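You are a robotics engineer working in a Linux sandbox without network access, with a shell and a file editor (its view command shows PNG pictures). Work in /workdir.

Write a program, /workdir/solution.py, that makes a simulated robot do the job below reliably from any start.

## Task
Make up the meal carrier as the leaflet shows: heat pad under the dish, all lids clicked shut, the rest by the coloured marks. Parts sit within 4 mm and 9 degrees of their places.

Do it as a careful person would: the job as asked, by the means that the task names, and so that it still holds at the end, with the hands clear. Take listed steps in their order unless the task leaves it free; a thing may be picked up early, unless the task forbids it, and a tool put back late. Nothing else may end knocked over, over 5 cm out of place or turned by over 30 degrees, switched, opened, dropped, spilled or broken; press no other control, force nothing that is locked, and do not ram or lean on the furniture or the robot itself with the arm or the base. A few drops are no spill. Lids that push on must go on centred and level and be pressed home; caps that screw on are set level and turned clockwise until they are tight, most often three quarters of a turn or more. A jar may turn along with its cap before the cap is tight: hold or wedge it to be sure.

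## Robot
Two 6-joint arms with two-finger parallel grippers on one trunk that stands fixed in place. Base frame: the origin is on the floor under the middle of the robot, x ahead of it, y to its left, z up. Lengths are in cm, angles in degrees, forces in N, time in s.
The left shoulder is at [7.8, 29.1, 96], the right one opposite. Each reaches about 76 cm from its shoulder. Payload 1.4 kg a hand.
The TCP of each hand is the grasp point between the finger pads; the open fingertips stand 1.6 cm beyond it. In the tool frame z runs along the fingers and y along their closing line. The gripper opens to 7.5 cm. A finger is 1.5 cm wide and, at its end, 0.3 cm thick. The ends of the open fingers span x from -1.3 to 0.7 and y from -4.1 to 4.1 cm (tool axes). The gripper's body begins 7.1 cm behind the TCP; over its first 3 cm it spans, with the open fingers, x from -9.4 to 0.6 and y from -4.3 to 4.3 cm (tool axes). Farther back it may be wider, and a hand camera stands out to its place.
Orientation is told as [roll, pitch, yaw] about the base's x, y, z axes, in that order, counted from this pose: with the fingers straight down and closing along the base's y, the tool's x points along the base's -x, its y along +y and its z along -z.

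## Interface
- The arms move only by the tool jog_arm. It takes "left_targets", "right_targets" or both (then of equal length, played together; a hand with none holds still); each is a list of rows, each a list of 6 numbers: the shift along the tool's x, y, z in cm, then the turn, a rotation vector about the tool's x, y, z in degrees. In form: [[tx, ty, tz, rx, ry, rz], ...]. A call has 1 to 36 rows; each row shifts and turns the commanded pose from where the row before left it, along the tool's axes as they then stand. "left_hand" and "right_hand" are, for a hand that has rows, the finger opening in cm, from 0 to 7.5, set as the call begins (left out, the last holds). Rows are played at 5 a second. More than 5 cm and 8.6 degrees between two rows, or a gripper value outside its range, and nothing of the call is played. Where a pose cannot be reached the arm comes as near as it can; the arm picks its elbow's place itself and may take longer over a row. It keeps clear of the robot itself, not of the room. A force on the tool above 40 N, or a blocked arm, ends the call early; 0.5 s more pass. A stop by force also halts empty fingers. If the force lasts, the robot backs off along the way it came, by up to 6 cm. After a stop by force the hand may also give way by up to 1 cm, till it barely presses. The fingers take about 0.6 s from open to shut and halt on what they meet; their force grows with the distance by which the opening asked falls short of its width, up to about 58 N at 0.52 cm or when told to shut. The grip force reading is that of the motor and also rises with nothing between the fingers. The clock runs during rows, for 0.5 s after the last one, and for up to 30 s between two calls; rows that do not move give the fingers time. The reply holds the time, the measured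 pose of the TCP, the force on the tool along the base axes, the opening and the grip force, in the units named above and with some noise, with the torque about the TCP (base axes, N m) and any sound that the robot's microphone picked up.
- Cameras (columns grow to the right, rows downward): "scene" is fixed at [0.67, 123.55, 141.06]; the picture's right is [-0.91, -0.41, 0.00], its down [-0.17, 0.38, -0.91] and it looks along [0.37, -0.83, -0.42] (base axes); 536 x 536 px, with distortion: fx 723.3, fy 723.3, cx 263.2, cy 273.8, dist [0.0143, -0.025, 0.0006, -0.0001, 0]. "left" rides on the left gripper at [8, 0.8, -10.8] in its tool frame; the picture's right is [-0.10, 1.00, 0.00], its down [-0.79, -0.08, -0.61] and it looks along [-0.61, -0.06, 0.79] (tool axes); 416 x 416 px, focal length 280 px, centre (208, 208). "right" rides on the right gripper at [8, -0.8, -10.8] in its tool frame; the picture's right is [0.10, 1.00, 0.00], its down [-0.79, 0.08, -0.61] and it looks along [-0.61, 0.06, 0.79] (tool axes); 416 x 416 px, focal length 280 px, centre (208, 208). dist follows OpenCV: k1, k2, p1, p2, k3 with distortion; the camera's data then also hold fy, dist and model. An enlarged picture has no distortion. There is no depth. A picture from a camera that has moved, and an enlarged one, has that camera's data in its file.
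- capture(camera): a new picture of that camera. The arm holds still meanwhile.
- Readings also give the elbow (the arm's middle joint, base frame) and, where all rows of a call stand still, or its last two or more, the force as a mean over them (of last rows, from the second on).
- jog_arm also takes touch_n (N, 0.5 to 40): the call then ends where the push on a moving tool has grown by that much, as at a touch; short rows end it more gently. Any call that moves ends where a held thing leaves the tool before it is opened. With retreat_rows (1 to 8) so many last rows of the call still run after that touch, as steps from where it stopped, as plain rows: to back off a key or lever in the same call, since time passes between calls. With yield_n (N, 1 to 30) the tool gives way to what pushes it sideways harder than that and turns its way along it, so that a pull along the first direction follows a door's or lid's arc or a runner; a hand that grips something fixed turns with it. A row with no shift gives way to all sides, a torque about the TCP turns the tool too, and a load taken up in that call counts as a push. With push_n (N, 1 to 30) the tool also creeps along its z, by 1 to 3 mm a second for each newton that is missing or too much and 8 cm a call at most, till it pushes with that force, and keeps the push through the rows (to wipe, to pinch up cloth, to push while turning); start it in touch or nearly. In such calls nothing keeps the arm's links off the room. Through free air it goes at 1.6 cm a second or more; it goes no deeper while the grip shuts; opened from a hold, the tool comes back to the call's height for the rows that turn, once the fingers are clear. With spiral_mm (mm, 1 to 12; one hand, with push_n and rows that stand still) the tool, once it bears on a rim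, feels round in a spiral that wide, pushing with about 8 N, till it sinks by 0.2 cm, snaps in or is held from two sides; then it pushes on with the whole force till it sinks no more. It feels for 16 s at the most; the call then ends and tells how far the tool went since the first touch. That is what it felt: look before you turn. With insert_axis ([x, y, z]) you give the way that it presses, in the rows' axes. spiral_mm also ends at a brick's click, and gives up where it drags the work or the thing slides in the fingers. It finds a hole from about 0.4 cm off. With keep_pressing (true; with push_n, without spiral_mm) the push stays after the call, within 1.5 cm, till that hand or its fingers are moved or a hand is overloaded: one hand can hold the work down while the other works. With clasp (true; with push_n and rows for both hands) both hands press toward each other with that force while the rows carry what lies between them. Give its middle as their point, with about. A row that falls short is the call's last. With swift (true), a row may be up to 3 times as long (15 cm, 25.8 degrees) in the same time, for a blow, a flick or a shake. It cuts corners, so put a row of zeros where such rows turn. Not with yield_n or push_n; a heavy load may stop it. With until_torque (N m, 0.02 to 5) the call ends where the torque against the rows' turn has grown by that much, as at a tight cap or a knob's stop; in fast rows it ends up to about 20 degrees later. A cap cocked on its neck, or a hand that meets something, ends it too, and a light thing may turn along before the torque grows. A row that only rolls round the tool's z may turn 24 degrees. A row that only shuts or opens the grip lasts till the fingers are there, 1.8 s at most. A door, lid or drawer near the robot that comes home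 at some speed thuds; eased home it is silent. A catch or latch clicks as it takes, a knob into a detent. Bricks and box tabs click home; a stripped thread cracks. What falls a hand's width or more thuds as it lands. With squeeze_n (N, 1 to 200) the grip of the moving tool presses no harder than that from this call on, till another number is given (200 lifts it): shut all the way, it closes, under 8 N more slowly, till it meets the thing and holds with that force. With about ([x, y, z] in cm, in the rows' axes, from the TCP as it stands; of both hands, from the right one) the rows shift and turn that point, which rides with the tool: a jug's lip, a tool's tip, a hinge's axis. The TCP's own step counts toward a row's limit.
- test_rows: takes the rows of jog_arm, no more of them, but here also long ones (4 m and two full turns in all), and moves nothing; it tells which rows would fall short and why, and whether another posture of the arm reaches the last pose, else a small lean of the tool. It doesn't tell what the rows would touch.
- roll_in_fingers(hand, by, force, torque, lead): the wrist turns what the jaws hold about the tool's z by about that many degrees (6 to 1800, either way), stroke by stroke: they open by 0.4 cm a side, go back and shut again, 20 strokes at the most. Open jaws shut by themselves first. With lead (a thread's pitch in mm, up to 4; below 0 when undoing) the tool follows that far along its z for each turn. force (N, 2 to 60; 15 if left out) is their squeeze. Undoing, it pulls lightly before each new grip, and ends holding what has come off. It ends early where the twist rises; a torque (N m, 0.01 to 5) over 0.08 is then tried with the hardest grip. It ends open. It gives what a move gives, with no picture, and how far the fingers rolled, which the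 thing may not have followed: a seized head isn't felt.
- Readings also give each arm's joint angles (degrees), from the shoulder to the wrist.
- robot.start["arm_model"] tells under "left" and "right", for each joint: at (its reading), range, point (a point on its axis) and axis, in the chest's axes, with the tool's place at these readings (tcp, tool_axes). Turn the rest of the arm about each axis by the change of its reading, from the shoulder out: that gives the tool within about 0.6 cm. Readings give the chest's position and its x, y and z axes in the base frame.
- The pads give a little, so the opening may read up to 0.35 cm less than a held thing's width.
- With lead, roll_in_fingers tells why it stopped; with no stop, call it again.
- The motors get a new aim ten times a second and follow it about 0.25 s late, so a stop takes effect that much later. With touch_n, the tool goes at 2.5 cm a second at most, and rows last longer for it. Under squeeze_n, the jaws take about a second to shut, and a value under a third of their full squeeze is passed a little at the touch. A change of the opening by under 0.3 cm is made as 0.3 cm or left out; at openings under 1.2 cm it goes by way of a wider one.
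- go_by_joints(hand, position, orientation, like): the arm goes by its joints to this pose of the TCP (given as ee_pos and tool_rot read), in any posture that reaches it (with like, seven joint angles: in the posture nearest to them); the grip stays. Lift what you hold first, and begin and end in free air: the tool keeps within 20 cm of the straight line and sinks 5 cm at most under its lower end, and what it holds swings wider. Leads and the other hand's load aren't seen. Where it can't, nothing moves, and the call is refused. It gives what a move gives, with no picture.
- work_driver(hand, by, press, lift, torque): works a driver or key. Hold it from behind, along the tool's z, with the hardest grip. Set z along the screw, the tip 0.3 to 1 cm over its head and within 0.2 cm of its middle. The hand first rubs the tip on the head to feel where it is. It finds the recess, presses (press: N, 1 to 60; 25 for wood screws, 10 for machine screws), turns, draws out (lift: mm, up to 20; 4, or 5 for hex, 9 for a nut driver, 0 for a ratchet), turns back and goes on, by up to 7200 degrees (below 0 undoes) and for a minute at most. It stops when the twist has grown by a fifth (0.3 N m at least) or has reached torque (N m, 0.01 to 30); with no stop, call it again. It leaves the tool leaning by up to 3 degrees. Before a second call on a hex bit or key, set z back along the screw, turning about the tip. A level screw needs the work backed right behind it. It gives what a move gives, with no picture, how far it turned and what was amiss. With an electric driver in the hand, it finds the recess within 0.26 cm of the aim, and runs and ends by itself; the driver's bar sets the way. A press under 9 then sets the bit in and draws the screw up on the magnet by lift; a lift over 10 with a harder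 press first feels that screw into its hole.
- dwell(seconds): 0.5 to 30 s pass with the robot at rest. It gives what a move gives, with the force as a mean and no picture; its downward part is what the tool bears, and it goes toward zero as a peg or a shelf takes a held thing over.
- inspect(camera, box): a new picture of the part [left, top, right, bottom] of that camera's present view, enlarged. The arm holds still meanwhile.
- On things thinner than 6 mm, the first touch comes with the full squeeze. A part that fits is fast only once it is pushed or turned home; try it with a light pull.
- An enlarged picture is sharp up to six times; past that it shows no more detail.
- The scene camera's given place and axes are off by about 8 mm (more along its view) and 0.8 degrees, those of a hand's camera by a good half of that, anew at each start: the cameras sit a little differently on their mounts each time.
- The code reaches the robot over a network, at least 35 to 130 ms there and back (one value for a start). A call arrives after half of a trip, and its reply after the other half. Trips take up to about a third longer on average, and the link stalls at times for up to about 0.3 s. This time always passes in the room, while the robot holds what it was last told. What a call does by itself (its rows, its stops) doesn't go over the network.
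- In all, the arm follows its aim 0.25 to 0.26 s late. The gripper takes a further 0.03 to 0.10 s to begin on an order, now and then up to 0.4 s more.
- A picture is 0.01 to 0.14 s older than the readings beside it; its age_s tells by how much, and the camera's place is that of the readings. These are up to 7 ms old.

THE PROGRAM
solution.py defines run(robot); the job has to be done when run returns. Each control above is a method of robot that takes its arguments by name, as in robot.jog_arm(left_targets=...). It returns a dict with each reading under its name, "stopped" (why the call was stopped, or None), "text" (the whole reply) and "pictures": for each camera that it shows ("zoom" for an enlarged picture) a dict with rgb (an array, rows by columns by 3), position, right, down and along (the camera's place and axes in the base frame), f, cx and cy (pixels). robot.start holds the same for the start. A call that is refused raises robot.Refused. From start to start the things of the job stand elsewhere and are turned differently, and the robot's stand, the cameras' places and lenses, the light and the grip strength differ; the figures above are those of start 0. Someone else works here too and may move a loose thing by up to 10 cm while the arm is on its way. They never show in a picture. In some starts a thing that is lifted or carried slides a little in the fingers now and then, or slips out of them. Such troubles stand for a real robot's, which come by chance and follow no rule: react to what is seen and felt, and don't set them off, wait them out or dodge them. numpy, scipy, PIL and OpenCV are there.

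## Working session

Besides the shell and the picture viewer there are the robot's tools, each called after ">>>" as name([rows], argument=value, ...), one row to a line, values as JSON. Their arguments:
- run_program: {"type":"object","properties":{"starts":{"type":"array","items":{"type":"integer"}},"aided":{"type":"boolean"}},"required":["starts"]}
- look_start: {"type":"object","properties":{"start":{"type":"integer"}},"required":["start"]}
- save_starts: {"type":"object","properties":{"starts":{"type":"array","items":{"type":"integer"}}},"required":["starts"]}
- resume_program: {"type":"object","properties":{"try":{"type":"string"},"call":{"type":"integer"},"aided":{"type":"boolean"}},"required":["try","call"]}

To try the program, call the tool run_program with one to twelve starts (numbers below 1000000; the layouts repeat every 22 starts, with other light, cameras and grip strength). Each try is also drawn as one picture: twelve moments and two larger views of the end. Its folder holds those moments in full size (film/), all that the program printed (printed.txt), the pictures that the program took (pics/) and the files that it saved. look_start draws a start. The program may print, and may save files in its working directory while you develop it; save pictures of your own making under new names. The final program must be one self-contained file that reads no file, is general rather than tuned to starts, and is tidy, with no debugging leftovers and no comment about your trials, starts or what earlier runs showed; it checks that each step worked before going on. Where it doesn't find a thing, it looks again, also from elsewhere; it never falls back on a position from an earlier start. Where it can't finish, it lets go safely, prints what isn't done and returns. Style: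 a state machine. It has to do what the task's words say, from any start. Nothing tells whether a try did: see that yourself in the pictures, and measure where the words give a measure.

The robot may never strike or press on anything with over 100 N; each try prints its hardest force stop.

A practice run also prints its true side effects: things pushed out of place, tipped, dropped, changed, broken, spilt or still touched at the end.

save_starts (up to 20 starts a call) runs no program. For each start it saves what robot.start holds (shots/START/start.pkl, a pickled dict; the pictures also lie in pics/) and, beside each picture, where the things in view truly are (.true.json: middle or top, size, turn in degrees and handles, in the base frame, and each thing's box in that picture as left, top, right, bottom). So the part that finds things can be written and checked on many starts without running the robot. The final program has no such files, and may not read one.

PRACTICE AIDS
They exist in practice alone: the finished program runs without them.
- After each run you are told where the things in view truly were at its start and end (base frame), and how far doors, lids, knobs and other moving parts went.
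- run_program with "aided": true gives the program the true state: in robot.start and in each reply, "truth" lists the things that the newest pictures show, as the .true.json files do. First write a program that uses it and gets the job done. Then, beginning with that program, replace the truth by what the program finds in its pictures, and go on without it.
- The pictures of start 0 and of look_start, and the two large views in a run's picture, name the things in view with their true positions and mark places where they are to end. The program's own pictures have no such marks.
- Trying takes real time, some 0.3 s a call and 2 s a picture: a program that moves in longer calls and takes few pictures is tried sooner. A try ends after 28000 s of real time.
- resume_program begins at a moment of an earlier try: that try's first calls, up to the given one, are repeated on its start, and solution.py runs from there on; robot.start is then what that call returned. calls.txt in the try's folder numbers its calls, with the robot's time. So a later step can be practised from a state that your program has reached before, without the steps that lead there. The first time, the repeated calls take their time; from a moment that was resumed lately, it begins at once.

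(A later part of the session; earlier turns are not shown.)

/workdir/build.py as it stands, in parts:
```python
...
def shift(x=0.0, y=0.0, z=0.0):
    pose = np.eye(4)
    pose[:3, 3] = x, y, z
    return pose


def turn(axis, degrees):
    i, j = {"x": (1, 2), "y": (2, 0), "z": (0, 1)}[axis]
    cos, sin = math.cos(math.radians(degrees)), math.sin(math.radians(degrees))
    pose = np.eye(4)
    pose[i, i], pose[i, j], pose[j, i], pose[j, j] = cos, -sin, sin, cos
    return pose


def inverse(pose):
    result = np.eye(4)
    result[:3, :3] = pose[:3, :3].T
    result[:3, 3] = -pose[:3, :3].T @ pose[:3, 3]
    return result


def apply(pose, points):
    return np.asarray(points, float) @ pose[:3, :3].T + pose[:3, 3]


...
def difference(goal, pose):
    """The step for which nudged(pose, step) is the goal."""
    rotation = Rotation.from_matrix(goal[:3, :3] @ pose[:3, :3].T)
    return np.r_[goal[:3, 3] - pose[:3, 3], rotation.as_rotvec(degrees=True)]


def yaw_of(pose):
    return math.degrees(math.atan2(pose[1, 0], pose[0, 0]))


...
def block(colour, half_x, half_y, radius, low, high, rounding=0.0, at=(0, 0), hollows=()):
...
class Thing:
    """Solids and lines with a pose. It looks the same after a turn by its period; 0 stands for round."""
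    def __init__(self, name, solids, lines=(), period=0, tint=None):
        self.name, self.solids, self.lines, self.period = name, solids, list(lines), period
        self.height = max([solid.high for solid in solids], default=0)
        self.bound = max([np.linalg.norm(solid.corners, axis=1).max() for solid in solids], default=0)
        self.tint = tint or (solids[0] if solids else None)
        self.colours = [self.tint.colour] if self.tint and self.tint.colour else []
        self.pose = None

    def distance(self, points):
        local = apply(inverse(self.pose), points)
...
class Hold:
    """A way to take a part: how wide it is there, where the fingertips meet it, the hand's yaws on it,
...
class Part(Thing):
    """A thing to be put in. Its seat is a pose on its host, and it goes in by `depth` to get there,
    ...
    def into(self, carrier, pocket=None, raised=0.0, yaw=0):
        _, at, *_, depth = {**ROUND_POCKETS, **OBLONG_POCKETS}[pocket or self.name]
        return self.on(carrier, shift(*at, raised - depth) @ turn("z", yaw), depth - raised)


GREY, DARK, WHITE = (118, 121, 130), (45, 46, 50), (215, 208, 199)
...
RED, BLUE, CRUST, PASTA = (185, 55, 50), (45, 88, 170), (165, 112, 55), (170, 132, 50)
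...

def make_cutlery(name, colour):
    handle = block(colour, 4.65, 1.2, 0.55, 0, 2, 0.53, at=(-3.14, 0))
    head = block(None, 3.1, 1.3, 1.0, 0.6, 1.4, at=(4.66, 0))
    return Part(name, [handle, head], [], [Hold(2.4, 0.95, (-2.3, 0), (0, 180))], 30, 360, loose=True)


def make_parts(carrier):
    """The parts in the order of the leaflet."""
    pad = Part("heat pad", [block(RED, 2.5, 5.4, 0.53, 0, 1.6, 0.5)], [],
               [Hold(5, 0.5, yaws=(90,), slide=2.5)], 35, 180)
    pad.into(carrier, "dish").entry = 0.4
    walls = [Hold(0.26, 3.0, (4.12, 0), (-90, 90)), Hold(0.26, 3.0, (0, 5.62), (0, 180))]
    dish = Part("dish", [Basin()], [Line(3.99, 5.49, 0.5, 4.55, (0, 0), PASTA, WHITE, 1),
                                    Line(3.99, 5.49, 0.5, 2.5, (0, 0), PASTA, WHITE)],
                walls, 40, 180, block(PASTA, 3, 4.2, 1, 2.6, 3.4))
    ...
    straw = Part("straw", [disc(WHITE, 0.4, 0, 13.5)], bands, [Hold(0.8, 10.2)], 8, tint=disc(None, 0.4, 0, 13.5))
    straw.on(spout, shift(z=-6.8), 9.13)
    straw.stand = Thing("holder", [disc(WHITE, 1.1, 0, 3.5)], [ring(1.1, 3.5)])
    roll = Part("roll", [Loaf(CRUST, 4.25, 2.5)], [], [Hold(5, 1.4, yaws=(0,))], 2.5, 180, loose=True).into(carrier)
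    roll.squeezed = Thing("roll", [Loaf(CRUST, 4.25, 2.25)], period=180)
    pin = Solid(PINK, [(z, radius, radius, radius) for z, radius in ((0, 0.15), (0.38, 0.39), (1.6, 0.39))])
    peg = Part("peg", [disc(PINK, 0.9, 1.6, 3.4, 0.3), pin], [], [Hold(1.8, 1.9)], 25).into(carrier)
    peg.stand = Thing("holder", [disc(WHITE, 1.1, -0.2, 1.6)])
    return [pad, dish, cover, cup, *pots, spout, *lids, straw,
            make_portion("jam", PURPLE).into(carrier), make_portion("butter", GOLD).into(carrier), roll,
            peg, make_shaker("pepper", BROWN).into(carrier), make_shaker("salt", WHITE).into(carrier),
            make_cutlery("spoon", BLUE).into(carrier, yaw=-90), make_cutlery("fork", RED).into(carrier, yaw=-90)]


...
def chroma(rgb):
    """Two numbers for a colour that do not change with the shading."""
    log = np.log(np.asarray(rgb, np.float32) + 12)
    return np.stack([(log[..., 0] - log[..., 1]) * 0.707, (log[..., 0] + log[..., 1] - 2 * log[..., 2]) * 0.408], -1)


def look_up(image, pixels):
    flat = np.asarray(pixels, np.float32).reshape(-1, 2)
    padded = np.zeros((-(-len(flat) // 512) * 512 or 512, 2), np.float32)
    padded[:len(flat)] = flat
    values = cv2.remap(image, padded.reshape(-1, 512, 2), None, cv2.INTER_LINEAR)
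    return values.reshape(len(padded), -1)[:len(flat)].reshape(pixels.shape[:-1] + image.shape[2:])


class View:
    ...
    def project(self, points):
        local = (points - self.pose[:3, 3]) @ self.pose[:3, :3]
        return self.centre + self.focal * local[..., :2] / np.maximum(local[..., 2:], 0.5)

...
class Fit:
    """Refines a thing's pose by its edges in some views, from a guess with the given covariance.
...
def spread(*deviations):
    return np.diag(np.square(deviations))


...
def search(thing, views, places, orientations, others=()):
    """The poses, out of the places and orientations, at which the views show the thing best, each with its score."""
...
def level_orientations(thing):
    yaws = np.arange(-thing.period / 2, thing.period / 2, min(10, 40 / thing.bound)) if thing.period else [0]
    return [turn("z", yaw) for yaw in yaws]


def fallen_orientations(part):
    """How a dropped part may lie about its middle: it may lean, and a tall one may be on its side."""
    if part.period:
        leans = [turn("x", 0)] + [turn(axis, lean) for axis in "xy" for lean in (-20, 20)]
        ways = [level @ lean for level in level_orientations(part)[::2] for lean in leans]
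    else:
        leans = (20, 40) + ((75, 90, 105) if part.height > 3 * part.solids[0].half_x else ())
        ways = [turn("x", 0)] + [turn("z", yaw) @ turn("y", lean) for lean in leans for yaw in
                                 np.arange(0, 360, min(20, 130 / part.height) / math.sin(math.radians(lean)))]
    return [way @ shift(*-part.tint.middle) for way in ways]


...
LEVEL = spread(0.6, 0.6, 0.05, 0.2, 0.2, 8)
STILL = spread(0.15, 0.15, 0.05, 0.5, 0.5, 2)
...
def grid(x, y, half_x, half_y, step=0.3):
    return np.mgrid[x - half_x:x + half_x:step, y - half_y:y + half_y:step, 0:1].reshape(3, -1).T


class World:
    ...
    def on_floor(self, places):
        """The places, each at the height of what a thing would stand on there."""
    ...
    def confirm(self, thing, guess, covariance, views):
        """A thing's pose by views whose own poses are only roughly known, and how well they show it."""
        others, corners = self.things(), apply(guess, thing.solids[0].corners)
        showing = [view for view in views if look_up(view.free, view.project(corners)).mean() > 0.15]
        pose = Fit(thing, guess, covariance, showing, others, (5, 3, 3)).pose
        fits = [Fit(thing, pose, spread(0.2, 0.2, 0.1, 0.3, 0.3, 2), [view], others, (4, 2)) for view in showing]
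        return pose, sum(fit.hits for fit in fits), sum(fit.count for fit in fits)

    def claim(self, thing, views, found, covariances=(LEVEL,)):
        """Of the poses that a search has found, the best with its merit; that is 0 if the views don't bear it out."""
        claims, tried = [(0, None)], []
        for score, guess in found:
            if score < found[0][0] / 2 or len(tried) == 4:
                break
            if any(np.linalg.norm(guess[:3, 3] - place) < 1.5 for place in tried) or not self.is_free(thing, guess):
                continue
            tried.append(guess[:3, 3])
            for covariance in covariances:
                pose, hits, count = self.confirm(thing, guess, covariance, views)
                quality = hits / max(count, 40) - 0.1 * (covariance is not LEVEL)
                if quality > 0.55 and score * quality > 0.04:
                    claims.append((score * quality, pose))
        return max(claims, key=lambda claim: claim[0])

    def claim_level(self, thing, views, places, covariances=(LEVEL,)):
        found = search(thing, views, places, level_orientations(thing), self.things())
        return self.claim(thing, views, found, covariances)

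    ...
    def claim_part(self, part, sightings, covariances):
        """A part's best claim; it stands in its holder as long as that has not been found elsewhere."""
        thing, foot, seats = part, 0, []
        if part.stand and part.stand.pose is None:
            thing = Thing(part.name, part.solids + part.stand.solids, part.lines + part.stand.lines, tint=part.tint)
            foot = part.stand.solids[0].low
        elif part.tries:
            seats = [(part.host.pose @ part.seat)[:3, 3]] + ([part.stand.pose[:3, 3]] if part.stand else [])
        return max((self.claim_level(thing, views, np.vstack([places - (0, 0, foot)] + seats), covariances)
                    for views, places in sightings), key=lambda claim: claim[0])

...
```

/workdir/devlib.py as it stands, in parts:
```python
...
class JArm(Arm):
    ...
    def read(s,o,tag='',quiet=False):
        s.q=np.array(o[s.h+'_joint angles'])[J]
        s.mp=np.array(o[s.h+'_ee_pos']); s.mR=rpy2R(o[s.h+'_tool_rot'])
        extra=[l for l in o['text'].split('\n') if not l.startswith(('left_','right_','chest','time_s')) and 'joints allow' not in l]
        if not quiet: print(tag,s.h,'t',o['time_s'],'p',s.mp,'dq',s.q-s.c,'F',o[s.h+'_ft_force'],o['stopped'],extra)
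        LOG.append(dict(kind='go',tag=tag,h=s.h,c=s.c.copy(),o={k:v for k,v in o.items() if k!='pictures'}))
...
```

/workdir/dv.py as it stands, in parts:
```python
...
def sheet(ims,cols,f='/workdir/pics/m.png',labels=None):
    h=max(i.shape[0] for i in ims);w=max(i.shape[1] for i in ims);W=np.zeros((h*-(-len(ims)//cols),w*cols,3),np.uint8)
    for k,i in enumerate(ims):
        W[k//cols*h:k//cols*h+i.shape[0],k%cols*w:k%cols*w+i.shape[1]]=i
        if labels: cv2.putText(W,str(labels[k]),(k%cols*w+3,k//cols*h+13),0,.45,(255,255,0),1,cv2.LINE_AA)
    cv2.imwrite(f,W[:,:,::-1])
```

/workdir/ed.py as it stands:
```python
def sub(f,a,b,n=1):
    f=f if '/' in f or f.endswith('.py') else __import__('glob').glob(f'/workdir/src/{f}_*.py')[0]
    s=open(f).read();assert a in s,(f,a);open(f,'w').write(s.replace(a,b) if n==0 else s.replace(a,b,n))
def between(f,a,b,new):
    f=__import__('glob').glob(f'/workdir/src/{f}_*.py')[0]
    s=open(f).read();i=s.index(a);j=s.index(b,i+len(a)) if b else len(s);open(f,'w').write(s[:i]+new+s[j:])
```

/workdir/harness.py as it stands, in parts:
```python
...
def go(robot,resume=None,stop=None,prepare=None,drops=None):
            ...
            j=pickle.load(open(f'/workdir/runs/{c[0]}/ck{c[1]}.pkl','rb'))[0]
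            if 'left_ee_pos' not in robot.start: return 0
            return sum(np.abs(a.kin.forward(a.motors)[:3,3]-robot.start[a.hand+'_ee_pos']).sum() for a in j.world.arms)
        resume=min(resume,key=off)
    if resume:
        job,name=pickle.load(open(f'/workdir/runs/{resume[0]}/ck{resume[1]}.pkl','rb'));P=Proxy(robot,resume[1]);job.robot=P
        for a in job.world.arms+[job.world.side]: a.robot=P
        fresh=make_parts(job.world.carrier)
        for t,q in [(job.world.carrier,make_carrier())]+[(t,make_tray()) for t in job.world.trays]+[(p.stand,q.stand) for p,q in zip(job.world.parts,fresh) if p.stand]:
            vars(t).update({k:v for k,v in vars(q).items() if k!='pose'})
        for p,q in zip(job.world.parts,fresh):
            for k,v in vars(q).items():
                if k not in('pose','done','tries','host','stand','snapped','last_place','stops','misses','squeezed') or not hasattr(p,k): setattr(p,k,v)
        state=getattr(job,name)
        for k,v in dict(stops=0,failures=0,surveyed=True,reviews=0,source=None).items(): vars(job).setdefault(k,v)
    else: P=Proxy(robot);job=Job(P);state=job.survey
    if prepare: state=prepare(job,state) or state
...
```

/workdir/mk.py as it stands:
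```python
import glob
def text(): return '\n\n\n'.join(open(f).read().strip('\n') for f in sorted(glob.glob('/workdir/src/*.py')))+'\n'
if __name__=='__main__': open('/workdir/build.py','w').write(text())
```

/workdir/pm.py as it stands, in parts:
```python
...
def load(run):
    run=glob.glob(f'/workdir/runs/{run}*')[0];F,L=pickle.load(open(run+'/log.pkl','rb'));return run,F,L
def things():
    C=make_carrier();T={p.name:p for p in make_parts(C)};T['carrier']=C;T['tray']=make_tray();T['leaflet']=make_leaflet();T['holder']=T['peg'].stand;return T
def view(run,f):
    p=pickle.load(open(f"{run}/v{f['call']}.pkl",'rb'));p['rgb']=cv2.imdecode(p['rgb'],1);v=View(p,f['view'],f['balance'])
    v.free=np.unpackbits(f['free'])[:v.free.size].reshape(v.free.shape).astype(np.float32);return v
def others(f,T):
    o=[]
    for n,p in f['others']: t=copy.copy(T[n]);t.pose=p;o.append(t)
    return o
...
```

```bash
cd /workdir; cp final_036.py solution.py; for r in runs/038*; do echo "## $r"; grep -hE "FORCED|fallen|SKIPPED|src lean ([2-9][0-9]|1[0-9][0-9])" $r/log.txt | sed -E 's/ sag .*//; s/ twist 0 lean 0//; s/ +/ /g; s/\[ /[/g' | awk '/fallen/ && /merit 0.000/ {n++; t=$NF; next} {if(n){print "  (" n " empty fallen searches, last " t ")"; n=0}; print}' | cut -c1-140; done
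```

```text
## runs/038_start53
 FORCED DROP dish lid at [-0.52 12.73 6.28]
 fallen dish lid at [-0.57 11.39] [134, 136, 138] merit 0.240 [-0.53 12.55 3.78] lean 1 axis [-0.01 0. 1. ] 42s
 FORCED DROP straw at [12.65 -39.18 4.91]
 FORCED DROP peg at [11.24 -34.32 3.64]
 fallen peg at [7.18 -28.82] [544, 546, 548] merit 0.057 [13.47 -33.27 -2.62] lean 31 axis [-0.48 -0.19 0.86] 9s
== peg try 2 right cost 11.87 tilt 20 src lean 31 depth 1.6
 fallen peg at [14.68 -32.81] [553, 555, 557] merit 0.059 [14.28 -33.33 -2.04] lean 16 axis [0.23 -0.14 0.96] 11s
 fallen peg at [13.69 -32.97] [561, 563, 565] merit 0.045 [14.77 -33.29 -2.32] lean 46 axis [0.69 -0.2 0.7 ] 11s
 SKIPPED the peg is out of reach
 FORCED DROP pepper at [10.97 -28.46 4.7 ]
 fallen pepper at [6.03 -22.2 ] [584, 586, 588] merit 0.244 [13.59 -27.71 -1.8 ] lean 81 axis [0.94 -0.3 0.15] 24s
== pepper try 3 right cost 0.99 tilt 105 src lean 81 depth 0.0
== pepper try 4 right cost 2.25 tilt 60 src lean 90 depth 1.6
 FORCED DROP salt at [8.68 -27.75 1.99]
 SKIPPED the spoon is out of reach
## runs/038_start54
 fallen dish lid at [-0.78 10.19] [264, 266, 268] merit 0.267 [-0.65 9.95 3.74] lean 5 axis [0.06 -0.06 1. ] 37s
 FORCED DROP cup lid at [7.51 -22.27 7.48]
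 fallen cup lid at [8.54 -14.87] [471, 473, 475] merit 0.294 [7.78 -20.76 -1.52] lean 32 axis [0. 0.53 0.85] 34s
== cup lid try 2 right cost 3.54 tilt 45 src lean 32 depth 0.8
 FORCED DROP straw at [13.02 -37.07 5.55]
  (11 empty fallen searches, last 217s)
 SKIPPED the straw was not found
 FORCED DROP peg at [12.97 -35.58 4.11]
 fallen peg at [9.36 -31.32] [815, 817, 819] merit 0.124 [7.64 -29.13 -2.47] lean 98 axis [0.69 -0.71 -0.14] 4s
== peg try 2 right cost 34.53 tilt 90 src lean 98 depth 0.0
  (1 empty fallen searches, last 3s)
 fallen peg at (6, -34) [848, 850, 852] merit 0.097 [8.66 -29.16 -2.52] lean 101 axis [0.56 -0.81 -0.19] 2s
== peg try 3 right cost 10.89 tilt 130 src lean 101 depth 0.0
  (11 empty fallen searches, last 0s)
 SKIPPED the peg was not found
 FORCED DROP pepper at [0.07 -15.48 5.21]
 FORCED DROP salt at [3.49 -15.56 2.46]
 SKIPPED the spoon is out of reach
## runs/038_start55
 FORCED DROP snap lid at [-7.36 -35.8 9.97]
 fallen snap lid at [-3.95 -28.37] [316, 318, 320] merit 0.236 [-10.73 -24.75 -2.57] lean 0 axis [0. -0.01 1. ] 8s
 FORCED DROP straw at [10.08 -18.81 8.95]
  (11 empty fallen searches, last 358s)
 SKIPPED the straw was not found
 FORCED DROP roll at [0.89 4.89 8.79]
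 fallen roll at [-0.2 0.17] [584, 586, 588] merit 0.252 [0.13 4.83 5.48] lean 7 axis [-0.01 -0.13 0.99] 16s
 FORCED DROP peg at [1.11 -21.78 4.75]
 FORCED DROP pepper at [-0.82 -14.63 4.72]
 fallen pepper at [-0.82 -14.48] [690, 692, 694] merit 0.232 [1.77 -14.24 1.1 ] lean 95 axis [0.95 -0.29 -0.08] 7s
== pepper try 2 left cost 1.62 tilt 125 src lean 95 depth 0.0
== pepper try 3 right cost 2.64 tilt 60 src lean 90 depth 1.6
 FORCED DROP salt at [8.87 -27.17 2.04]
 fallen salt at [5.69 -19.54] [755, 757, 759] merit 0.099 [9.1 -30.74 -2.6 ] lean 112 axis [0.31 -0.87 -0.37] 44s
== salt try 2 right cost 5.54 tilt 85 src lean 112 depth 0.0
== salt try 3 right cost 3.86 tilt 60 src lean 90 depth 1.6
 SKIPPED the spoon is out of reach
## runs/038_start56
 FORCED DROP snap lid at [2.59 -15.68 9.75]
 FORCED DROP straw at [11.72 -31.91 6.35]
  (11 empty fallen searches, last 371s)
 SKIPPED the straw was not found
 FORCED DROP peg at [10.58 -32.62 4.18]
 FORCED DROP pepper at [13.64 -31.02 4.58]
 FORCED DROP salt at [3.57 -15.68 3.24]
 fallen salt at [3.06 -14.8 ] [709, 711, 713] merit 0.184 [2.77 -14.39 1.16] lean 89 axis [-0.1 0.99 0.02] 35s
== salt try 2 right cost 8.38 tilt 135 src lean 89 depth 0.0
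== salt try 3 right cost 4.43 tilt 60 src lean 90 depth 1.6
 SKIPPED the spoon is out of reach
## runs/038_start57
 FORCED DROP snap lid at [8.85 -2.9 9.84]
 fallen snap lid at [8.45 -2.99] [322, 324, 326] merit 0.294 [8.95 -2.94 2.73] lean 0 axis [-0. 0.01 1. ] 11s
 FORCED DROP straw at [9.44 -16.46 8.99]
  (11 empty fallen searches, last 464s)
 SKIPPED the straw was not found
 FORCED DROP peg at [11.93 -34.06 4.2 ]
  (11 empty fallen searches, last 0s)
 SKIPPED the peg was not found
 FORCED DROP pepper at [13.93 -30.67 3.89]
 FORCED DROP salt at [8.16 -24.91 1.85]
 SKIPPED the spoon is out of reach
## runs/038_start58
 FORCED DROP cup lid at [6.03 -30.29 7.91]
 fallen cup lid at [7.04 -22.41] [328, 330, 332] merit 0.138 [8.77 -12.3 -0.61] lean 5 axis [0.08 0.04 1. ] 5s
 fallen cup lid at [9.62 -12.04] [380, 382, 384] merit 0.148 [9.16 -12.51 -0.43] lean 5 axis [-0.07 0.04 1. ] 11s
  (12 empty fallen searches, last 7s)
 SKIPPED the cup lid could not be put in
 FORCED DROP peg at [11.23 -34.44 1.36]
 FORCED DROP pepper at [11.4 -29.13 1.52]
 SKIPPED the salt was not found
 SKIPPED the spoon is out of reach
 FORCED DROP fork at [-11.86 42.97 2.16]
## runs/038_start59
 FORCED DROP cup lid at [6.43 -33.06 5.17]
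 FORCED DROP straw at [11.71 -28.69 7.09]
  (11 empty fallen searches, last 472s)
 SKIPPED the straw was not found
 FORCED DROP butter at [5.43 -23.66 3.29]
  (11 empty fallen searches, last 0s)
 SKIPPED the butter was not found
 FORCED DROP peg at [10.15 -33.04 4.51]
 fallen peg at [5.36 -26.59] [639, 641, 643] merit 0.070 [9.69 -30.04 -2.25] lean 28 axis [0.31 0.35 0.88] 3s
== peg try 2 right cost 16.11 tilt 40 src lean 28 depth 1.6
 fallen peg at [8.91 -30.91] [647, 649, 651] merit 0.071 [9.56 -30.14 -2.39] lean 89 axis [-0.93 -0.38 0.02] 2s
== peg try 3 left cost 33.33 tilt 90 src lean 89 depth 0.0
 fallen peg at [11.87 -29.19] [659, 661, 663] merit 0.124 [9.91 -29.96 -2.55] lean 94 axis [0.89 0.45 -0.07] 2s
== peg try 4 right cost 32.08 tilt 105 src lean 94 depth 0.0
  (1 empty fallen searches, last 2s)
 fallen peg at (6, -34) [691, 693, 695] merit 0.127 [12.04 -34.63 -2.49] lean 89 axis [0.91 0.42 0.02] 2s
== peg try 5 right cost 18.96 tilt 125 src lean 89 depth 0.0
== peg try 6 right cost 3.82 tilt 60 src lean 90 depth 1.6
 FORCED DROP pepper at [0.1 -15.3 2.98]
 SKIPPED the salt was not found
 SKIPPED the spoon is out of reach
## runs/038_start60
 FORCED DROP cup lid at [7.77 -19.4 7.61]
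 fallen cup lid at [8.71 -13.39] [304, 306, 308] merit 0.335 [8.45 -20.94 -1.83] lean 10 axis [0.01 -0.17 0.99] 9s
 FORCED DROP straw at [13.79 -42.22 5.01]
 FORCED DROP peg at [14.13 -36.38 5.02]
 fallen peg at [11.55 -32.95] [662, 664, 666] merit 0.164 [10. -36.79 -2.32] lean 89 axis [-0.94 -0.34 0.01] 6s
== peg try 2 right cost 3.67 tilt 65 src lean 89 depth 0.0
== peg try 3 right cost 3.73 tilt 60 src lean 90 depth 1.6
 FORCED DROP pepper at [11.6 -28.96 4.64]
 FORCED DROP salt at [7.69 -24.9 2.09]
 SKIPPED the spoon is out of reach
 FORCED DROP fork at [-11.91 34.38 2.33]
```

```bash
cd /workdir && cat dev.py | head -40; python3 - <<'E'
import pickle,glob,re
from pm import *
for r in ('038_start53','038_start54'):
    run,F,L=load(r)
    print([(f['call'],f['name']) for f in F if f['name'] in('fork','spoon')][:8],[n for n,k,kw,rep in L if k=='capture'][:32])
E
```

```text
import sys,pickle,time,json,glob,os
sys.path.insert(0,'/workdir')
from build import *
import build
np.set_printoptions(precision=2,suppress=True,linewidth=200)
_s=open('/workdir/dv.py').read();exec(_s[_s.index('def loadpic'):])
[(682, 'fork'), (687, 'fork'), (689, 'fork'), (690, 'fork'), (695, 'fork'), (696, 'fork'), (709, 'fork'), (710, 'fork')] [2, 4, 6, 8, 10, 12, 14, 16, 18, 20, 22, 24, 26, 28, 30, 33, 35, 37, 39, 41, 43, 45, 47, 49, 51, 53, 55, 57, 59, 61, 63, 67]
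[(1056, 'fork'), (1061, 'fork'), (1063, 'fork'), (1064, 'fork'), (1066, 'fork'), (1067, 'fork'), (1074, 'fork'), (1075, 'fork')] [2, 4, 6, 8, 10, 12, 14, 16, 18, 20, 22, 24, 26, 28, 30, 33, 35, 37, 39, 41, 43, 45, 47, 49, 51, 53, 55, 57, 59, 61, 65, 73]
```

```bash
cd /workdir && sed -n '/def loadpic/,$p' dv.py; python3 - <<'E'
from pm import *
ims=[]
run,F,L=load('038_start53')
T=things()
for c in (24,26,28,30):
    f=[f for f in F if f['call']==c][-1];v=view(run,f)
    ims.append(np.clip(v.rgb,0,255).astype(np.uint8))
run,F,L=load('035_start40')
for n in('spoon','fork'):
    f=[f for f in F if f['name']==n][0];ims.append(np.clip(view(run,f).rgb,0,255).astype(np.uint8))
sheet([cv2.resize(i,(520,520),interpolation=cv2.INTER_CUBIC) for i in ims],3)
E
```

```text
def loadpic(f):
    d=json.load(open(f.replace('.png','.json')));d['rgb']=cv2.imread(f)[:,:,::-1].copy();return d
def campose(p):
    C=np.eye(4);u,_,v=np.linalg.svd(np.c_[p['right'],p['down'],p['along']]);C[:3,:3]=u@v;C[:3,3]=p['position'];return C
def overlay(view,items,s=2,others=(),crop=None,reach=2):
    im=cv2.resize((view.rgb*(.75+.25*view.free[...,None])).clip(0,255).astype(np.uint8),None,fx=s,fy=s,interpolation=cv2.INTER_CUBIC);A=[]
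    for th,pose in items:
        e=Edges(th,pose,view,[o for o in others if o is not th])
        if not len(e.points): continue
        px,n=e.pixels(pose,view);d,ok=e.measure(pose,view,reach);A.append(px)
        for p,nn,dd,o in zip(px,n,d,ok):
            cv2.circle(im,tuple((((p+.5)*s-.5)*16).round().astype(int).tolist()),16 if s<4 else 22,(0,255,0) if o and abs(dd)<.8 else (255,255,0) if o else (255,0,0),-1,cv2.LINE_AA,4)
    if crop and A:
        A=np.vstack(A);c=(A.min(0)+A.max(0))/2*s;h=max(np.ptp(A,axis=0).max()*s*.65,20)
        im=cv2.resize(cv2.getRectSubPix(im,(int(2*h),int(2*h)),tuple(map(float,c))),(crop,crop),interpolation=cv2.INTER_AREA)
    elif crop: im=cv2.resize(im,(crop,crop))
    return im
def sheet(ims,cols,f='/workdir/pics/m.png',labels=None):
    h=max(i.shape[0] for i in ims);w=max(i.shape[1] for i in ims);W=np.zeros((h*-(-len(ims)//cols),w*cols,3),np.uint8)
    for k,i in enumerate(ims):
        W[k//cols*h:k//cols*h+i.shape[0],k%cols*w:k%cols*w+i.shape[1]]=i
        if labels: cv2.putText(W,str(labels[k]),(k%cols*w+3,k//cols*h+13),0,.45,(255,255,0),1,cv2.LINE_AA)
    cv2.imwrite(f,W[:,:,::-1])
```

View /workdir/pics/m.png

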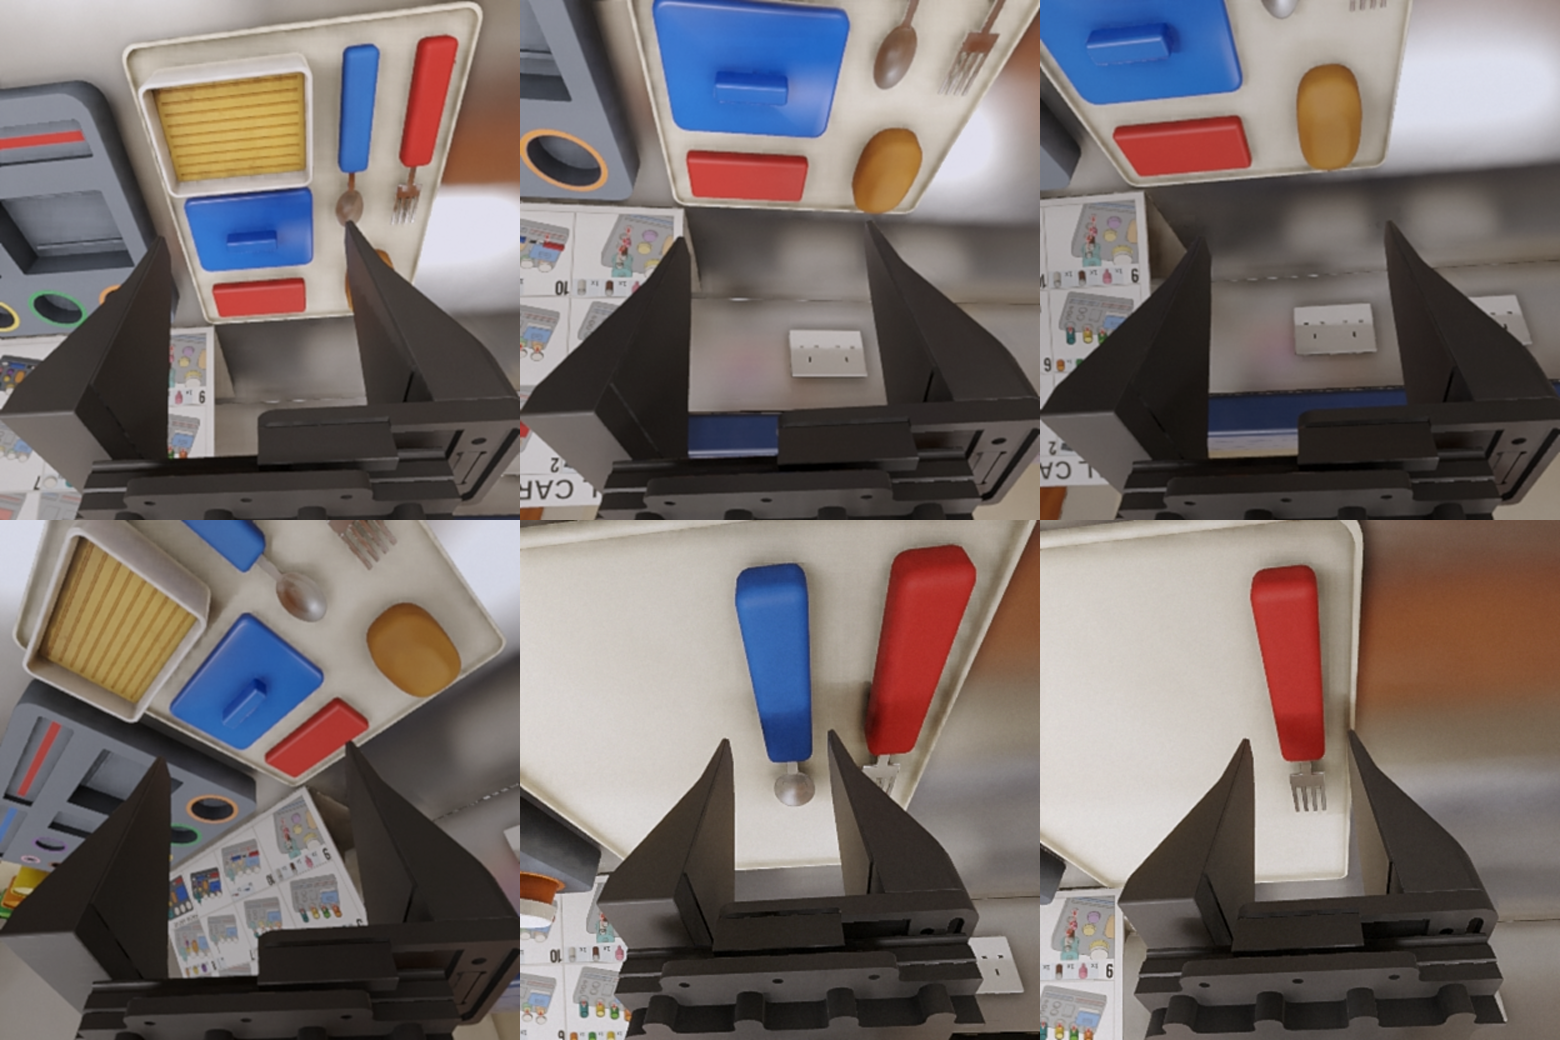

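```bash
cd /workdir && python3 - <<'E'
from pm import *
ims=[]
T=things()
for n in('spoon','fork'):
  for r,cs in (('035_start40',(24,26,30)),('035_start46',(26,))):
    run,F,L=load(r)
    job,_=pickle.load(open(sorted(glob.glob(run+'/ck*.pkl'),key=lambda s:int(s.split('ck')[-1][:-4]))[0],'rb'))
    pose=[p for p in job.world.parts if p.name==n][0].pose
    for c in cs:
        f=[f for f in F if f['call']==c]
        if not f: continue
        v=view(run,f[-1]);v.pose=f[-1]['view']@np.eye(4)
        v.pose=inverse(f[-1]['pose'])@v.pose if f[-1]['hits']>=40 else v.pose
        p=Fit(T[n],pose,LEVEL,[v],reaches=(8,5,3,2)).pose
        g=np.mgrid[-2.5:2.5:1/45,0:9:1/45].transpose(1,2,0)
        im=look_up(v.rgb,v.project(apply(p,np.dstack([g[...,1],g[...,0],np.full(g.shape[:2],1.0)])))).clip(0,255).astype(np.uint8).copy()
        for x in range(1,9):
            for y in range(-2,3): cv2.circle(im,(x*45,int((y+2.5)*45)),1,(0,255,0),-1)
        ims.append(im)
sheet(ims,4)
E
```

```text
(no output)
```

View /workdir/pics/m.png

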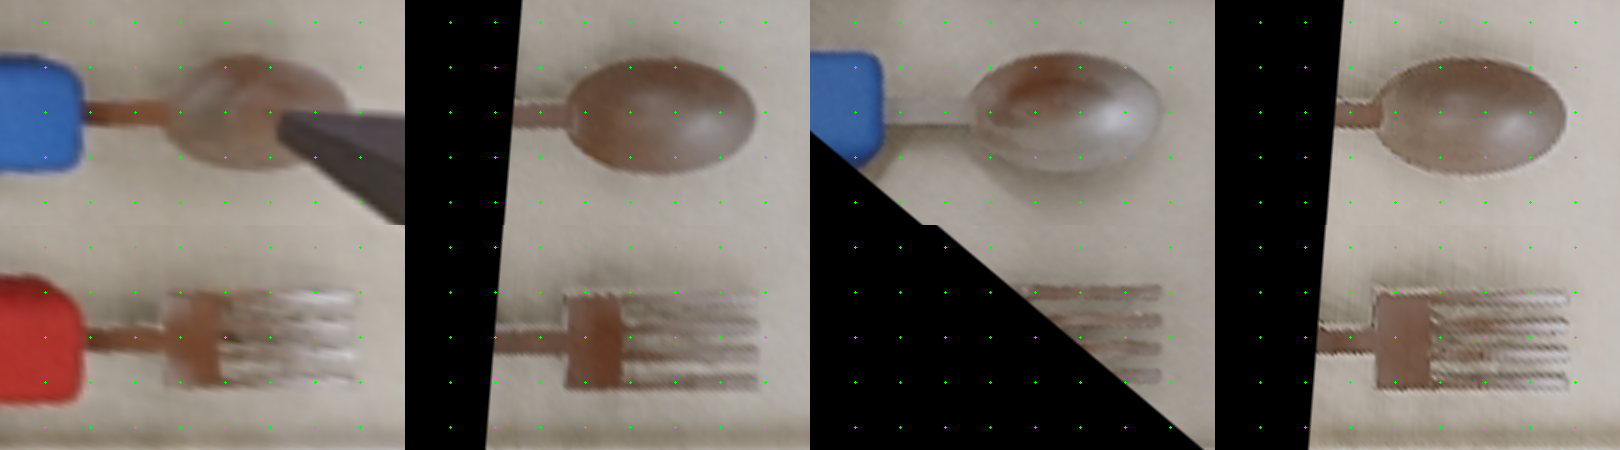

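```bash
cd /workdir && python3 - <<'E'
from ed import *
between('b','def make_cutlery','def make_parts','''def make_cutlery(name, colour, head):
    handle = block(colour, 4.65, 1.2, 0.55, 0, 2, 0.53, at=(-3.14, 0))
    neck = block(GREY, 1.1, 0.3, 0.01, 0.87, 1.13, at=(2.55, 0))
    return Part(name, [handle, neck, head], [], [Hold(2.4, 0.95, (-2.3, 0), (0, 180))], 30, 360, loose=True)


''')
sub('b','''    return [pad, dish,''','''    spoon = make_cutlery("spoon", BLUE, block(GREY, 2.03, 1.2, 1.2, 0.7, 1.3, 0.29, at=(5.7, 0)))
    fork = make_cutlery("fork", RED, block(GREY, 2.1, 1.08, 0.01, 0.87, 1.13, at=(5.7, 0)))
    return [pad, dish,''')
sub('b','''make_cutlery("spoon", BLUE).into(carrier, yaw=-90), make_cutlery("fork", RED).into(carrier, yaw=-90)]''','''spoon.into(carrier, yaw=-90), fork.into(carrier, yaw=-90)]''')
sub('c','''    yaws = np.arange(-thing.period / 2, thing.period / 2, min(10, 40 / thing.bound)) if thing.period else [0]
    return [turn("z", yaw) for yaw in yaws]
''','''    """How a thing may stand, about the point under its coloured middle."""
    yaws = np.arange(-thing.period / 2, thing.period / 2, min(10, 40 / thing.bound)) if thing.period else [0]
    return [turn("z", yaw) @ shift(*-thing.tint.at) for yaw in yaws]
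''')
sub('c','''[level @ lean for level in level_orientations(part)[::2] for lean in leans]''','''[turn("z", yaw) @ lean for yaw in range(0, part.period, 10) for lean in leans]''')
sub('h','''seats = [(part.host.pose @ part.seat)[:3, 3]] + ([part.stand.pose[:3, 3]] if part.stand else [])''','''seats = [part.host.pose @ part.seat] + ([part.stand.pose] if part.stand else [])
            seats = [apply(seat, (*part.tint.at, 0)) for seat in seats]''')
E
python3 mk.py; cat > t_cut.py <<'E'
from pm import *
from multiprocessing import Pool
def one(r):
    run,F,L=load(r);T=things();out=[]
    ck=sorted(glob.glob(run+'/ck*.pkl'),key=lambda s:int(s.split('ck')[-1][:-4]))
    job,_=pickle.load(open(ck[0],'rb'));W=job.world;fresh=make_parts(W.carrier)
    views=[]
    for c in (24,26,28,30):
        f=[f for f in F if f['call']==c]
        if not f: continue
        f=f[-1];v=view(run,f)
        if f['hits']>=40 and f['hits']>.55*f['count']: v.pose=inverse(f['pose'])@v.pose
        v.rgb*=W.arms[0].balance/f['balance'];v.chroma=chroma(cv2.GaussianBlur(v.rgb,(0,0),.8));views.append(v)
    old={p.name:p.pose for p in W.parts[-2:]};W.parts[-2:]=fresh[-2:]
    s=r
    for p in W.parts[-2:]:
        t=time.time();found=search(p,views,W.on_floor(grid(0,35,17,16)),level_orientations(p),W.things())
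        m=[W.claim(p,views,[x for x in found if (x[1][0,0]>0)==k])[0] for k in(True,False)];b=W.claim(p,views,found)
        s+=f' | {p.name} right {m[0]:.2f} flipped {m[1]:.2f} yaw {yaw_of(b[1]):.0f} {time.time()-t:.0f}s'
        fs=[f for f in F if f['name']==p.name];D=[];Q=[]
        for key,g in itertools.groupby(fs,key=lambda f:f['pose'].tobytes()):
            g=list(g);vs=[view(run,f) for f in g];o=others(g[0],T)
            cov=spread(.2,.2,.1,1,1,2)
            a=Fit(T[p.name],g[0]['pose'],cov,vs,o);h=copy.copy(T[p.name]);h.solids=h.solids[:1];b=Fit(h,g[0]['pose'],cov,vs,o)
            D.append(np.abs(difference(a.pose,b.pose)));Q.append((a.quality,b.quality))
        s+=f' d {np.max(D,0)[[0,1,2,5]]} q {np.min(Q,0)}'
    return s
if __name__=='__main__':
    for s in Pool(8).map(one,[x[5:] for x in sorted(glob.glob('runs/035*'))]): print(s)
E
nproc; OMP_NUM_THREADS=1 OPENBLAS_NUM_THREADS=1 python3 t_cut.py
```

```text
2
035_start34 | spoon right 0.33 flipped 0.34 yaw 180 5s d [0.03 0.01 0.06 0.3 ] q [0.68 0.79] | fork right 0.28 flipped 0.32 yaw 180 6s d [0.04 0.01 0.03 0.4 ] q [0.8 0.9]
035_start39 | spoon right 0.29 flipped 0.34 yaw 180 5s d [0.02 0.01 0.03 0.21] q [0.7  0.79] | fork right 0.00 flipped 0.33 yaw 180 6s d [0.03 0.01 0.03 0.38] q [0.81 0.92]
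035_start40 | spoon right 0.29 flipped 0.34 yaw 180 5s d [0.02 0.01 0.03 0.17] q [0.71 0.84] | fork right 0.23 flipped 0.32 yaw 180 6s d [0.05 0.03 0.05 0.46] q [0.75 0.86]
035_start41 | spoon right 0.30 flipped 0.35 yaw 180 5s d [0.02 0.01 0.04 0.2 ] q [0.78 0.83] | fork right 0.00 flipped 0.29 yaw 180 6s d [0.05 0.01 0.05 0.48] q [0.68 0.69]
035_start42 | spoon right 0.33 flipped 0.38 yaw 180 5s d [0.02 0.01 0.04 0.2 ] q [0.67 0.8 ] | fork right 0.25 flipped 0.32 yaw 180 6s d [0.03 0.01 0.05 0.47] q [0.82 0.97]
035_start43 | spoon right 0.29 flipped 0.32 yaw 180 5s d [0.03 0.01 0.03 0.25] q [0.69 0.86] | fork right 0.24 flipped 0.30 yaw 180 5s d [0.04 0.01 0.02 0.4 ] q [0.8  0.81]
035_start46 | spoon right 0.34 flipped 0.34 yaw -0 6s d [0.02 0.01 0.02 0.13] q [0.81 0.9 ] | fork right 0.26 flipped 0.29 yaw 180 5s d [0.04 0.02 0.05 0.41] q [0.85 0.93]
035_start47 | spoon right 0.31 flipped 0.32 yaw 180 6s d [0.03 0.02 0.06 0.28] q [0.73 0.91] | fork right 0.26 flipped 0.28 yaw 180 6s d [0.04 0.02 0.03 0.49] q [0.79 0.86]
035_start49 | spoon right 0.32 flipped 0.33 yaw 180 3s d [0.04 0.02 0.03 0.51] q [0.72 0.89] | fork right 0.25 flipped 0.33 yaw 180 3s d [0.03 0.01 0.03 0.54] q [0.84 0.91]
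035_start50 | spoon right 0.32 flipped 0.29 yaw -0 3s d [0.02 0.01 0.03 0.14] q [0.79 0.93] | fork right 0.25 flipped 0.27 yaw -180 3s d [0.04 0.02 0.04 0.34] q [0.82 0.9 ]
035_start51 | spoon right 0.27 flipped 0.27 yaw 180 3s d [0.03 0.02 0.04 0.35] q [0.76 0.85] | fork right 0.23 flipped 0.32 yaw 180 3s d [0.04 0.01 0.04 0.48] q [0.76 0.83]
035_start52 | spoon right 0.31 flipped 0.33 yaw 180 3s d [0.03 0.02 0.04 0.39] q [0.71 0.93] | fork right 0.27 flipped 0.28 yaw 180 2s d [0.03 0.02 0.04 0.43] q [0.82 0.88]
```

```bash
cd /workdir && python3 - <<'E'
from ed import *
between('b','def make_cutlery','def make_parts','''def make_cutlery(name, colour, head):
    handle = block(colour, 4.65, 1.2, 0.55, 0, 2, 0.53, at=(-3.14, 0))
    part = Part(name, [handle, block(None, 3.1, 1.3, 1.0, 0.6, 1.4, at=(4.66, 0))], [],
                [Hold(2.4, 0.95, (-2.3, 0), (0, 180))], 30, 360, loose=True)
    part.head = Thing("head", [head, block(GREY, 1.1, 0.3, 0.01, 0.87, 1.13, at=(2.55, 0))])
    return part


''')
sub('b','''        self.pose = None

    def distance''','''        self.pose = self.head = None

    def distance''')
sub('h','''                    claims.append((score * quality, pose))
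        return max(claims, key=lambda claim: claim[0])
''','''                    claims.append((score * quality, self.right_way_round(thing, pose, views) if thing.head else pose))
        return max(claims, key=lambda claim: claim[0])

    def right_way_round(self, thing, pose, views):
        """Cutlery is found by its handle; of the two ways in which that can lie, the one that shows the head."""
        ways = [pose, pose @ shift(*2 * thing.tint.at) @ turn("z", 180)]
        evidence = [self.confirm(thing.head, way, STILL, views)[1:] for way in ways]
        return ways[np.argmax(np.dot(evidence, (1, -0.4)))]
''')
sub('harness.py',"""        for t,q in [(job.world.carrier""","""        job.world.leaflet.head=None
        for t,q in [(job.world.carrier""")
s=open('t_cut.py').read()
i=s.index("        m=[W.claim");j=s.index("    return s")
s=s[:i]+'''        b=W.claim(p,views,found);e=[W.confirm(p.head,w,STILL,views)[1:] for w in (b[1],b[1]@shift(-6.28)@turn('z',180))]
        s+=f' | {p.name} {b[0]:.2f} yaw {yaw_of(b[1]):.0f} {e} {time.time()-t:.0f}s'
'''+s[j:]
open('t_cut.py','w').write(s.replace("Pool(8)","Pool(2)").replace("glob.glob('runs/035*')","glob.glob('runs/035*')+glob.glob('runs/032*')"))
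E
python3 mk.py; OMP_NUM_THREADS=1 OPENBLAS_NUM_THREADS=1 python3 t_cut.py
```

```text
032_start23 | spoon 0.45 yaw -0 [(95, 142), (0, 0)] 1s | fork 0.45 yaw -0 [(90, 131), (0, 0)] 1s
032_start29 | spoon 0.48 yaw -0 [(106, 148), (0, 0)] 1s | fork 0.45 yaw -0 [(86, 129), (0, 0)] 1s
032_start31 | spoon 0.49 yaw -0 [(113, 154), (11, 28)] 1s | fork 0.46 yaw -0 [(108, 145), (17, 29)] 1s
032_start32 | spoon 0.44 yaw -0 [(103, 145), (0, 0)] 1s | fork 0.42 yaw -0 [(83, 124), (0, 0)] 1s
032_start33 | spoon 0.50 yaw -0 [(118, 156), (0, 0)] 1s | fork 0.46 yaw -0 [(101, 139), (0, 0)] 1s
032_start34 | spoon 0.49 yaw -0 [(118, 161), (0, 0)] 1s | fork 0.46 yaw -0 [(107, 144), (0, 0)] 1s
032_start35 | spoon 0.49 yaw -0 [(114, 165), (7, 29)] 1s | fork 0.47 yaw -0 [(111, 161), (14, 28)] 1s
032_start36 | spoon 0.48 yaw -0 [(106, 147), (0, 0)] 1s | fork 0.44 yaw -0 [(101, 141), (0, 0)] 1s
032_start37 | spoon 0.40 yaw -0 [(92, 135), (0, 0)] 1s | fork 0.45 yaw -0 [(67, 124), (0, 0)] 1s
032_start38 | spoon 0.44 yaw -0 [(90, 141), (0, 0)] 1s | fork 0.45 yaw -0 [(82, 129), (0, 0)] 1s
032_start44 | spoon 0.39 yaw 3 [(94, 144), (13, 32)] 1s | fork 0.43 yaw 3 [(63, 123), (15, 31)] 1s
032_start48 | spoon 0.46 yaw -0 [(91, 142), (12, 29)] 1s | fork 0.45 yaw -0 [(83, 131), (4, 20)] 1s
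035_start34 | spoon 0.49 yaw -0 [(117, 164), (0, 0)] 1s | fork 0.46 yaw -0 [(111, 144), (0, 0)] 1s
035_start39 | spoon 0.47 yaw -0 [(89, 136), (0, 0)] 1s | fork 0.45 yaw -0 [(89, 128), (0, 0)] 1s
035_start40 | spoon 0.46 yaw -0 [(93, 147), (0, 0)] 1s | fork 0.43 yaw -0 [(92, 134), (0, 0)] 1s
035_start41 | spoon 0.45 yaw -0 [(95, 138), (0, 0)] 1s | fork 0.41 yaw -0 [(79, 122), (0, 0)] 1s
035_start42 | spoon 0.48 yaw -0 [(109, 156), (0, 0)] 1s | fork 0.44 yaw -0 [(88, 135), (0, 0)] 1s
035_start43 | spoon 0.46 yaw -0 [(107, 153), (0, 0)] 1s | fork 0.45 yaw -0 [(99, 141), (0, 0)] 1s
035_start46 | spoon 0.50 yaw -0 [(100, 146), (10, 28)] 1s | fork 0.46 yaw -0 [(92, 141), (22, 30)] 1s
035_start47 | spoon 0.47 yaw -0 [(104, 159), (13, 29)] 1s | fork 0.44 yaw -0 [(100, 148), (13, 29)] 1s
035_start49 | spoon 0.46 yaw -0 [(96, 133), (0, 0)] 1s | fork 0.45 yaw -0 [(83, 125), (0, 0)] 1s
035_start50 | spoon 0.47 yaw -0 [(117, 161), (8, 31)] 1s | fork 0.44 yaw -0 [(106, 156), (14, 31)] 1s
035_start51 | spoon 0.43 yaw -0 [(80, 126), (0, 0)] 1s | fork 0.43 yaw -0 [(67, 106), (0, 0)] 1s
035_start52 | spoon 0.50 yaw -0 [(115, 167), (19, 32)] 1s | fork 0.47 yaw -0 [(117, 164), (12, 31)] 1s
```

```bash
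cd /workdir && python3 - <<'E'
from ed import *
sub('b','''    part.head = Thing("head", [head, block(GREY, 1.1, 0.3, 0.01, 0.87, 1.13, at=(2.55, 0))])
''','''    part.head = Thing("head", [head, block(GREY, 1.1, 0.3, 0.01, 0.87, 1.13, at=(2.55, 0))], tint=part.solids[1])
''')
between('h','    def right_way_round','    def claim_level','''    def right_way_round(self, thing, pose, views):
        """Cutlery is found by its handle; of the two ways in which that can lie, the one that shows the head."""
        def evidence(way):
            places = grid(*way[:2, 3], 0.3, 0.3, 0.1) + (0, 0, way[2, 3])
            return search(thing.head, views, places, [shift(*-way[:3, 3]) @ way])[0][0]

        return max((pose, pose @ shift(*2 * thing.tint.at) @ turn("z", 180)), key=evidence)

''')
sub('t_cut.py','''e=[W.confirm(p.head,w,STILL,views)[1:] for''','''e=[round(float(search(p.head,views,grid(*w[:2,3],.3,.3,.1)+(0,0,w[2,3]),[shift(*-w[:3,3])@w])[0][0]),2) for''')
E
python3 mk.py; OMP_NUM_THREADS=1 OPENBLAS_NUM_THREADS=1 python3 t_cut.py | awk '{print $1,$6,$7,$8,$14,$15,$16}' | paste - - -
```

```text
032_start23 -0 [0.36, 0.0] -0 [0.23, 0.0]	032_start29 -0 [0.33, 0.0] -0 [0.22, 0.01]	032_start31 -0 [0.32, 0.0] -0 [0.25, 0.09]
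032_start32 -0 [0.32, 0.0] -0 [0.23, 0.01]	032_start33 -0 [0.35, 0.0] -0 [0.28, 0.0]	032_start34 -0 [0.38, 0.0] -0 [0.26, 0.02]
032_start35 -0 [0.35, 0.0] -0 [0.27, 0.0]	032_start36 -0 [0.33, 0.01] -0 [0.23, 0.0]	032_start37 -0 [0.29, 0.0] -0 [0.22, 0.04]
032_start38 -0 [0.34, 0.0] -0 [0.27, 0.0]	032_start44 3 [0.34, 0.0] 3 [0.23, 0.0]	032_start48 -0 [0.29, 0.0] -0 [0.21, 0.0]
035_start34 -0 [0.36, 0.0] -0 [0.26, 0.0]	035_start39 -0 [0.31, 0.0] -0 [0.22, 0.01]	035_start40 -0 [0.33, 0.0] -0 [0.23, 0.0]
035_start41 -0 [0.33, 0.0] -0 [0.24, 0.08]	035_start42 -0 [0.38, 0.0] -0 [0.28, 0.07]	035_start43 -0 [0.32, 0.0] -0 [0.24, 0.0]
035_start46 -0 [0.37, 0.0] -0 [0.24, 0.0]	035_start47 -0 [0.35, 0.0] -0 [0.23, 0.07]	035_start49 -0 [0.38, 0.0] -0 [0.26, 0.04]
035_start50 -0 [0.35, 0.0] -0 [0.25, 0.0]	035_start51 -0 [0.34, 0.0] -0 [0.21, 0.05]	035_start52 -0 [0.35, 0.0] -0 [0.24, 0.01]
```

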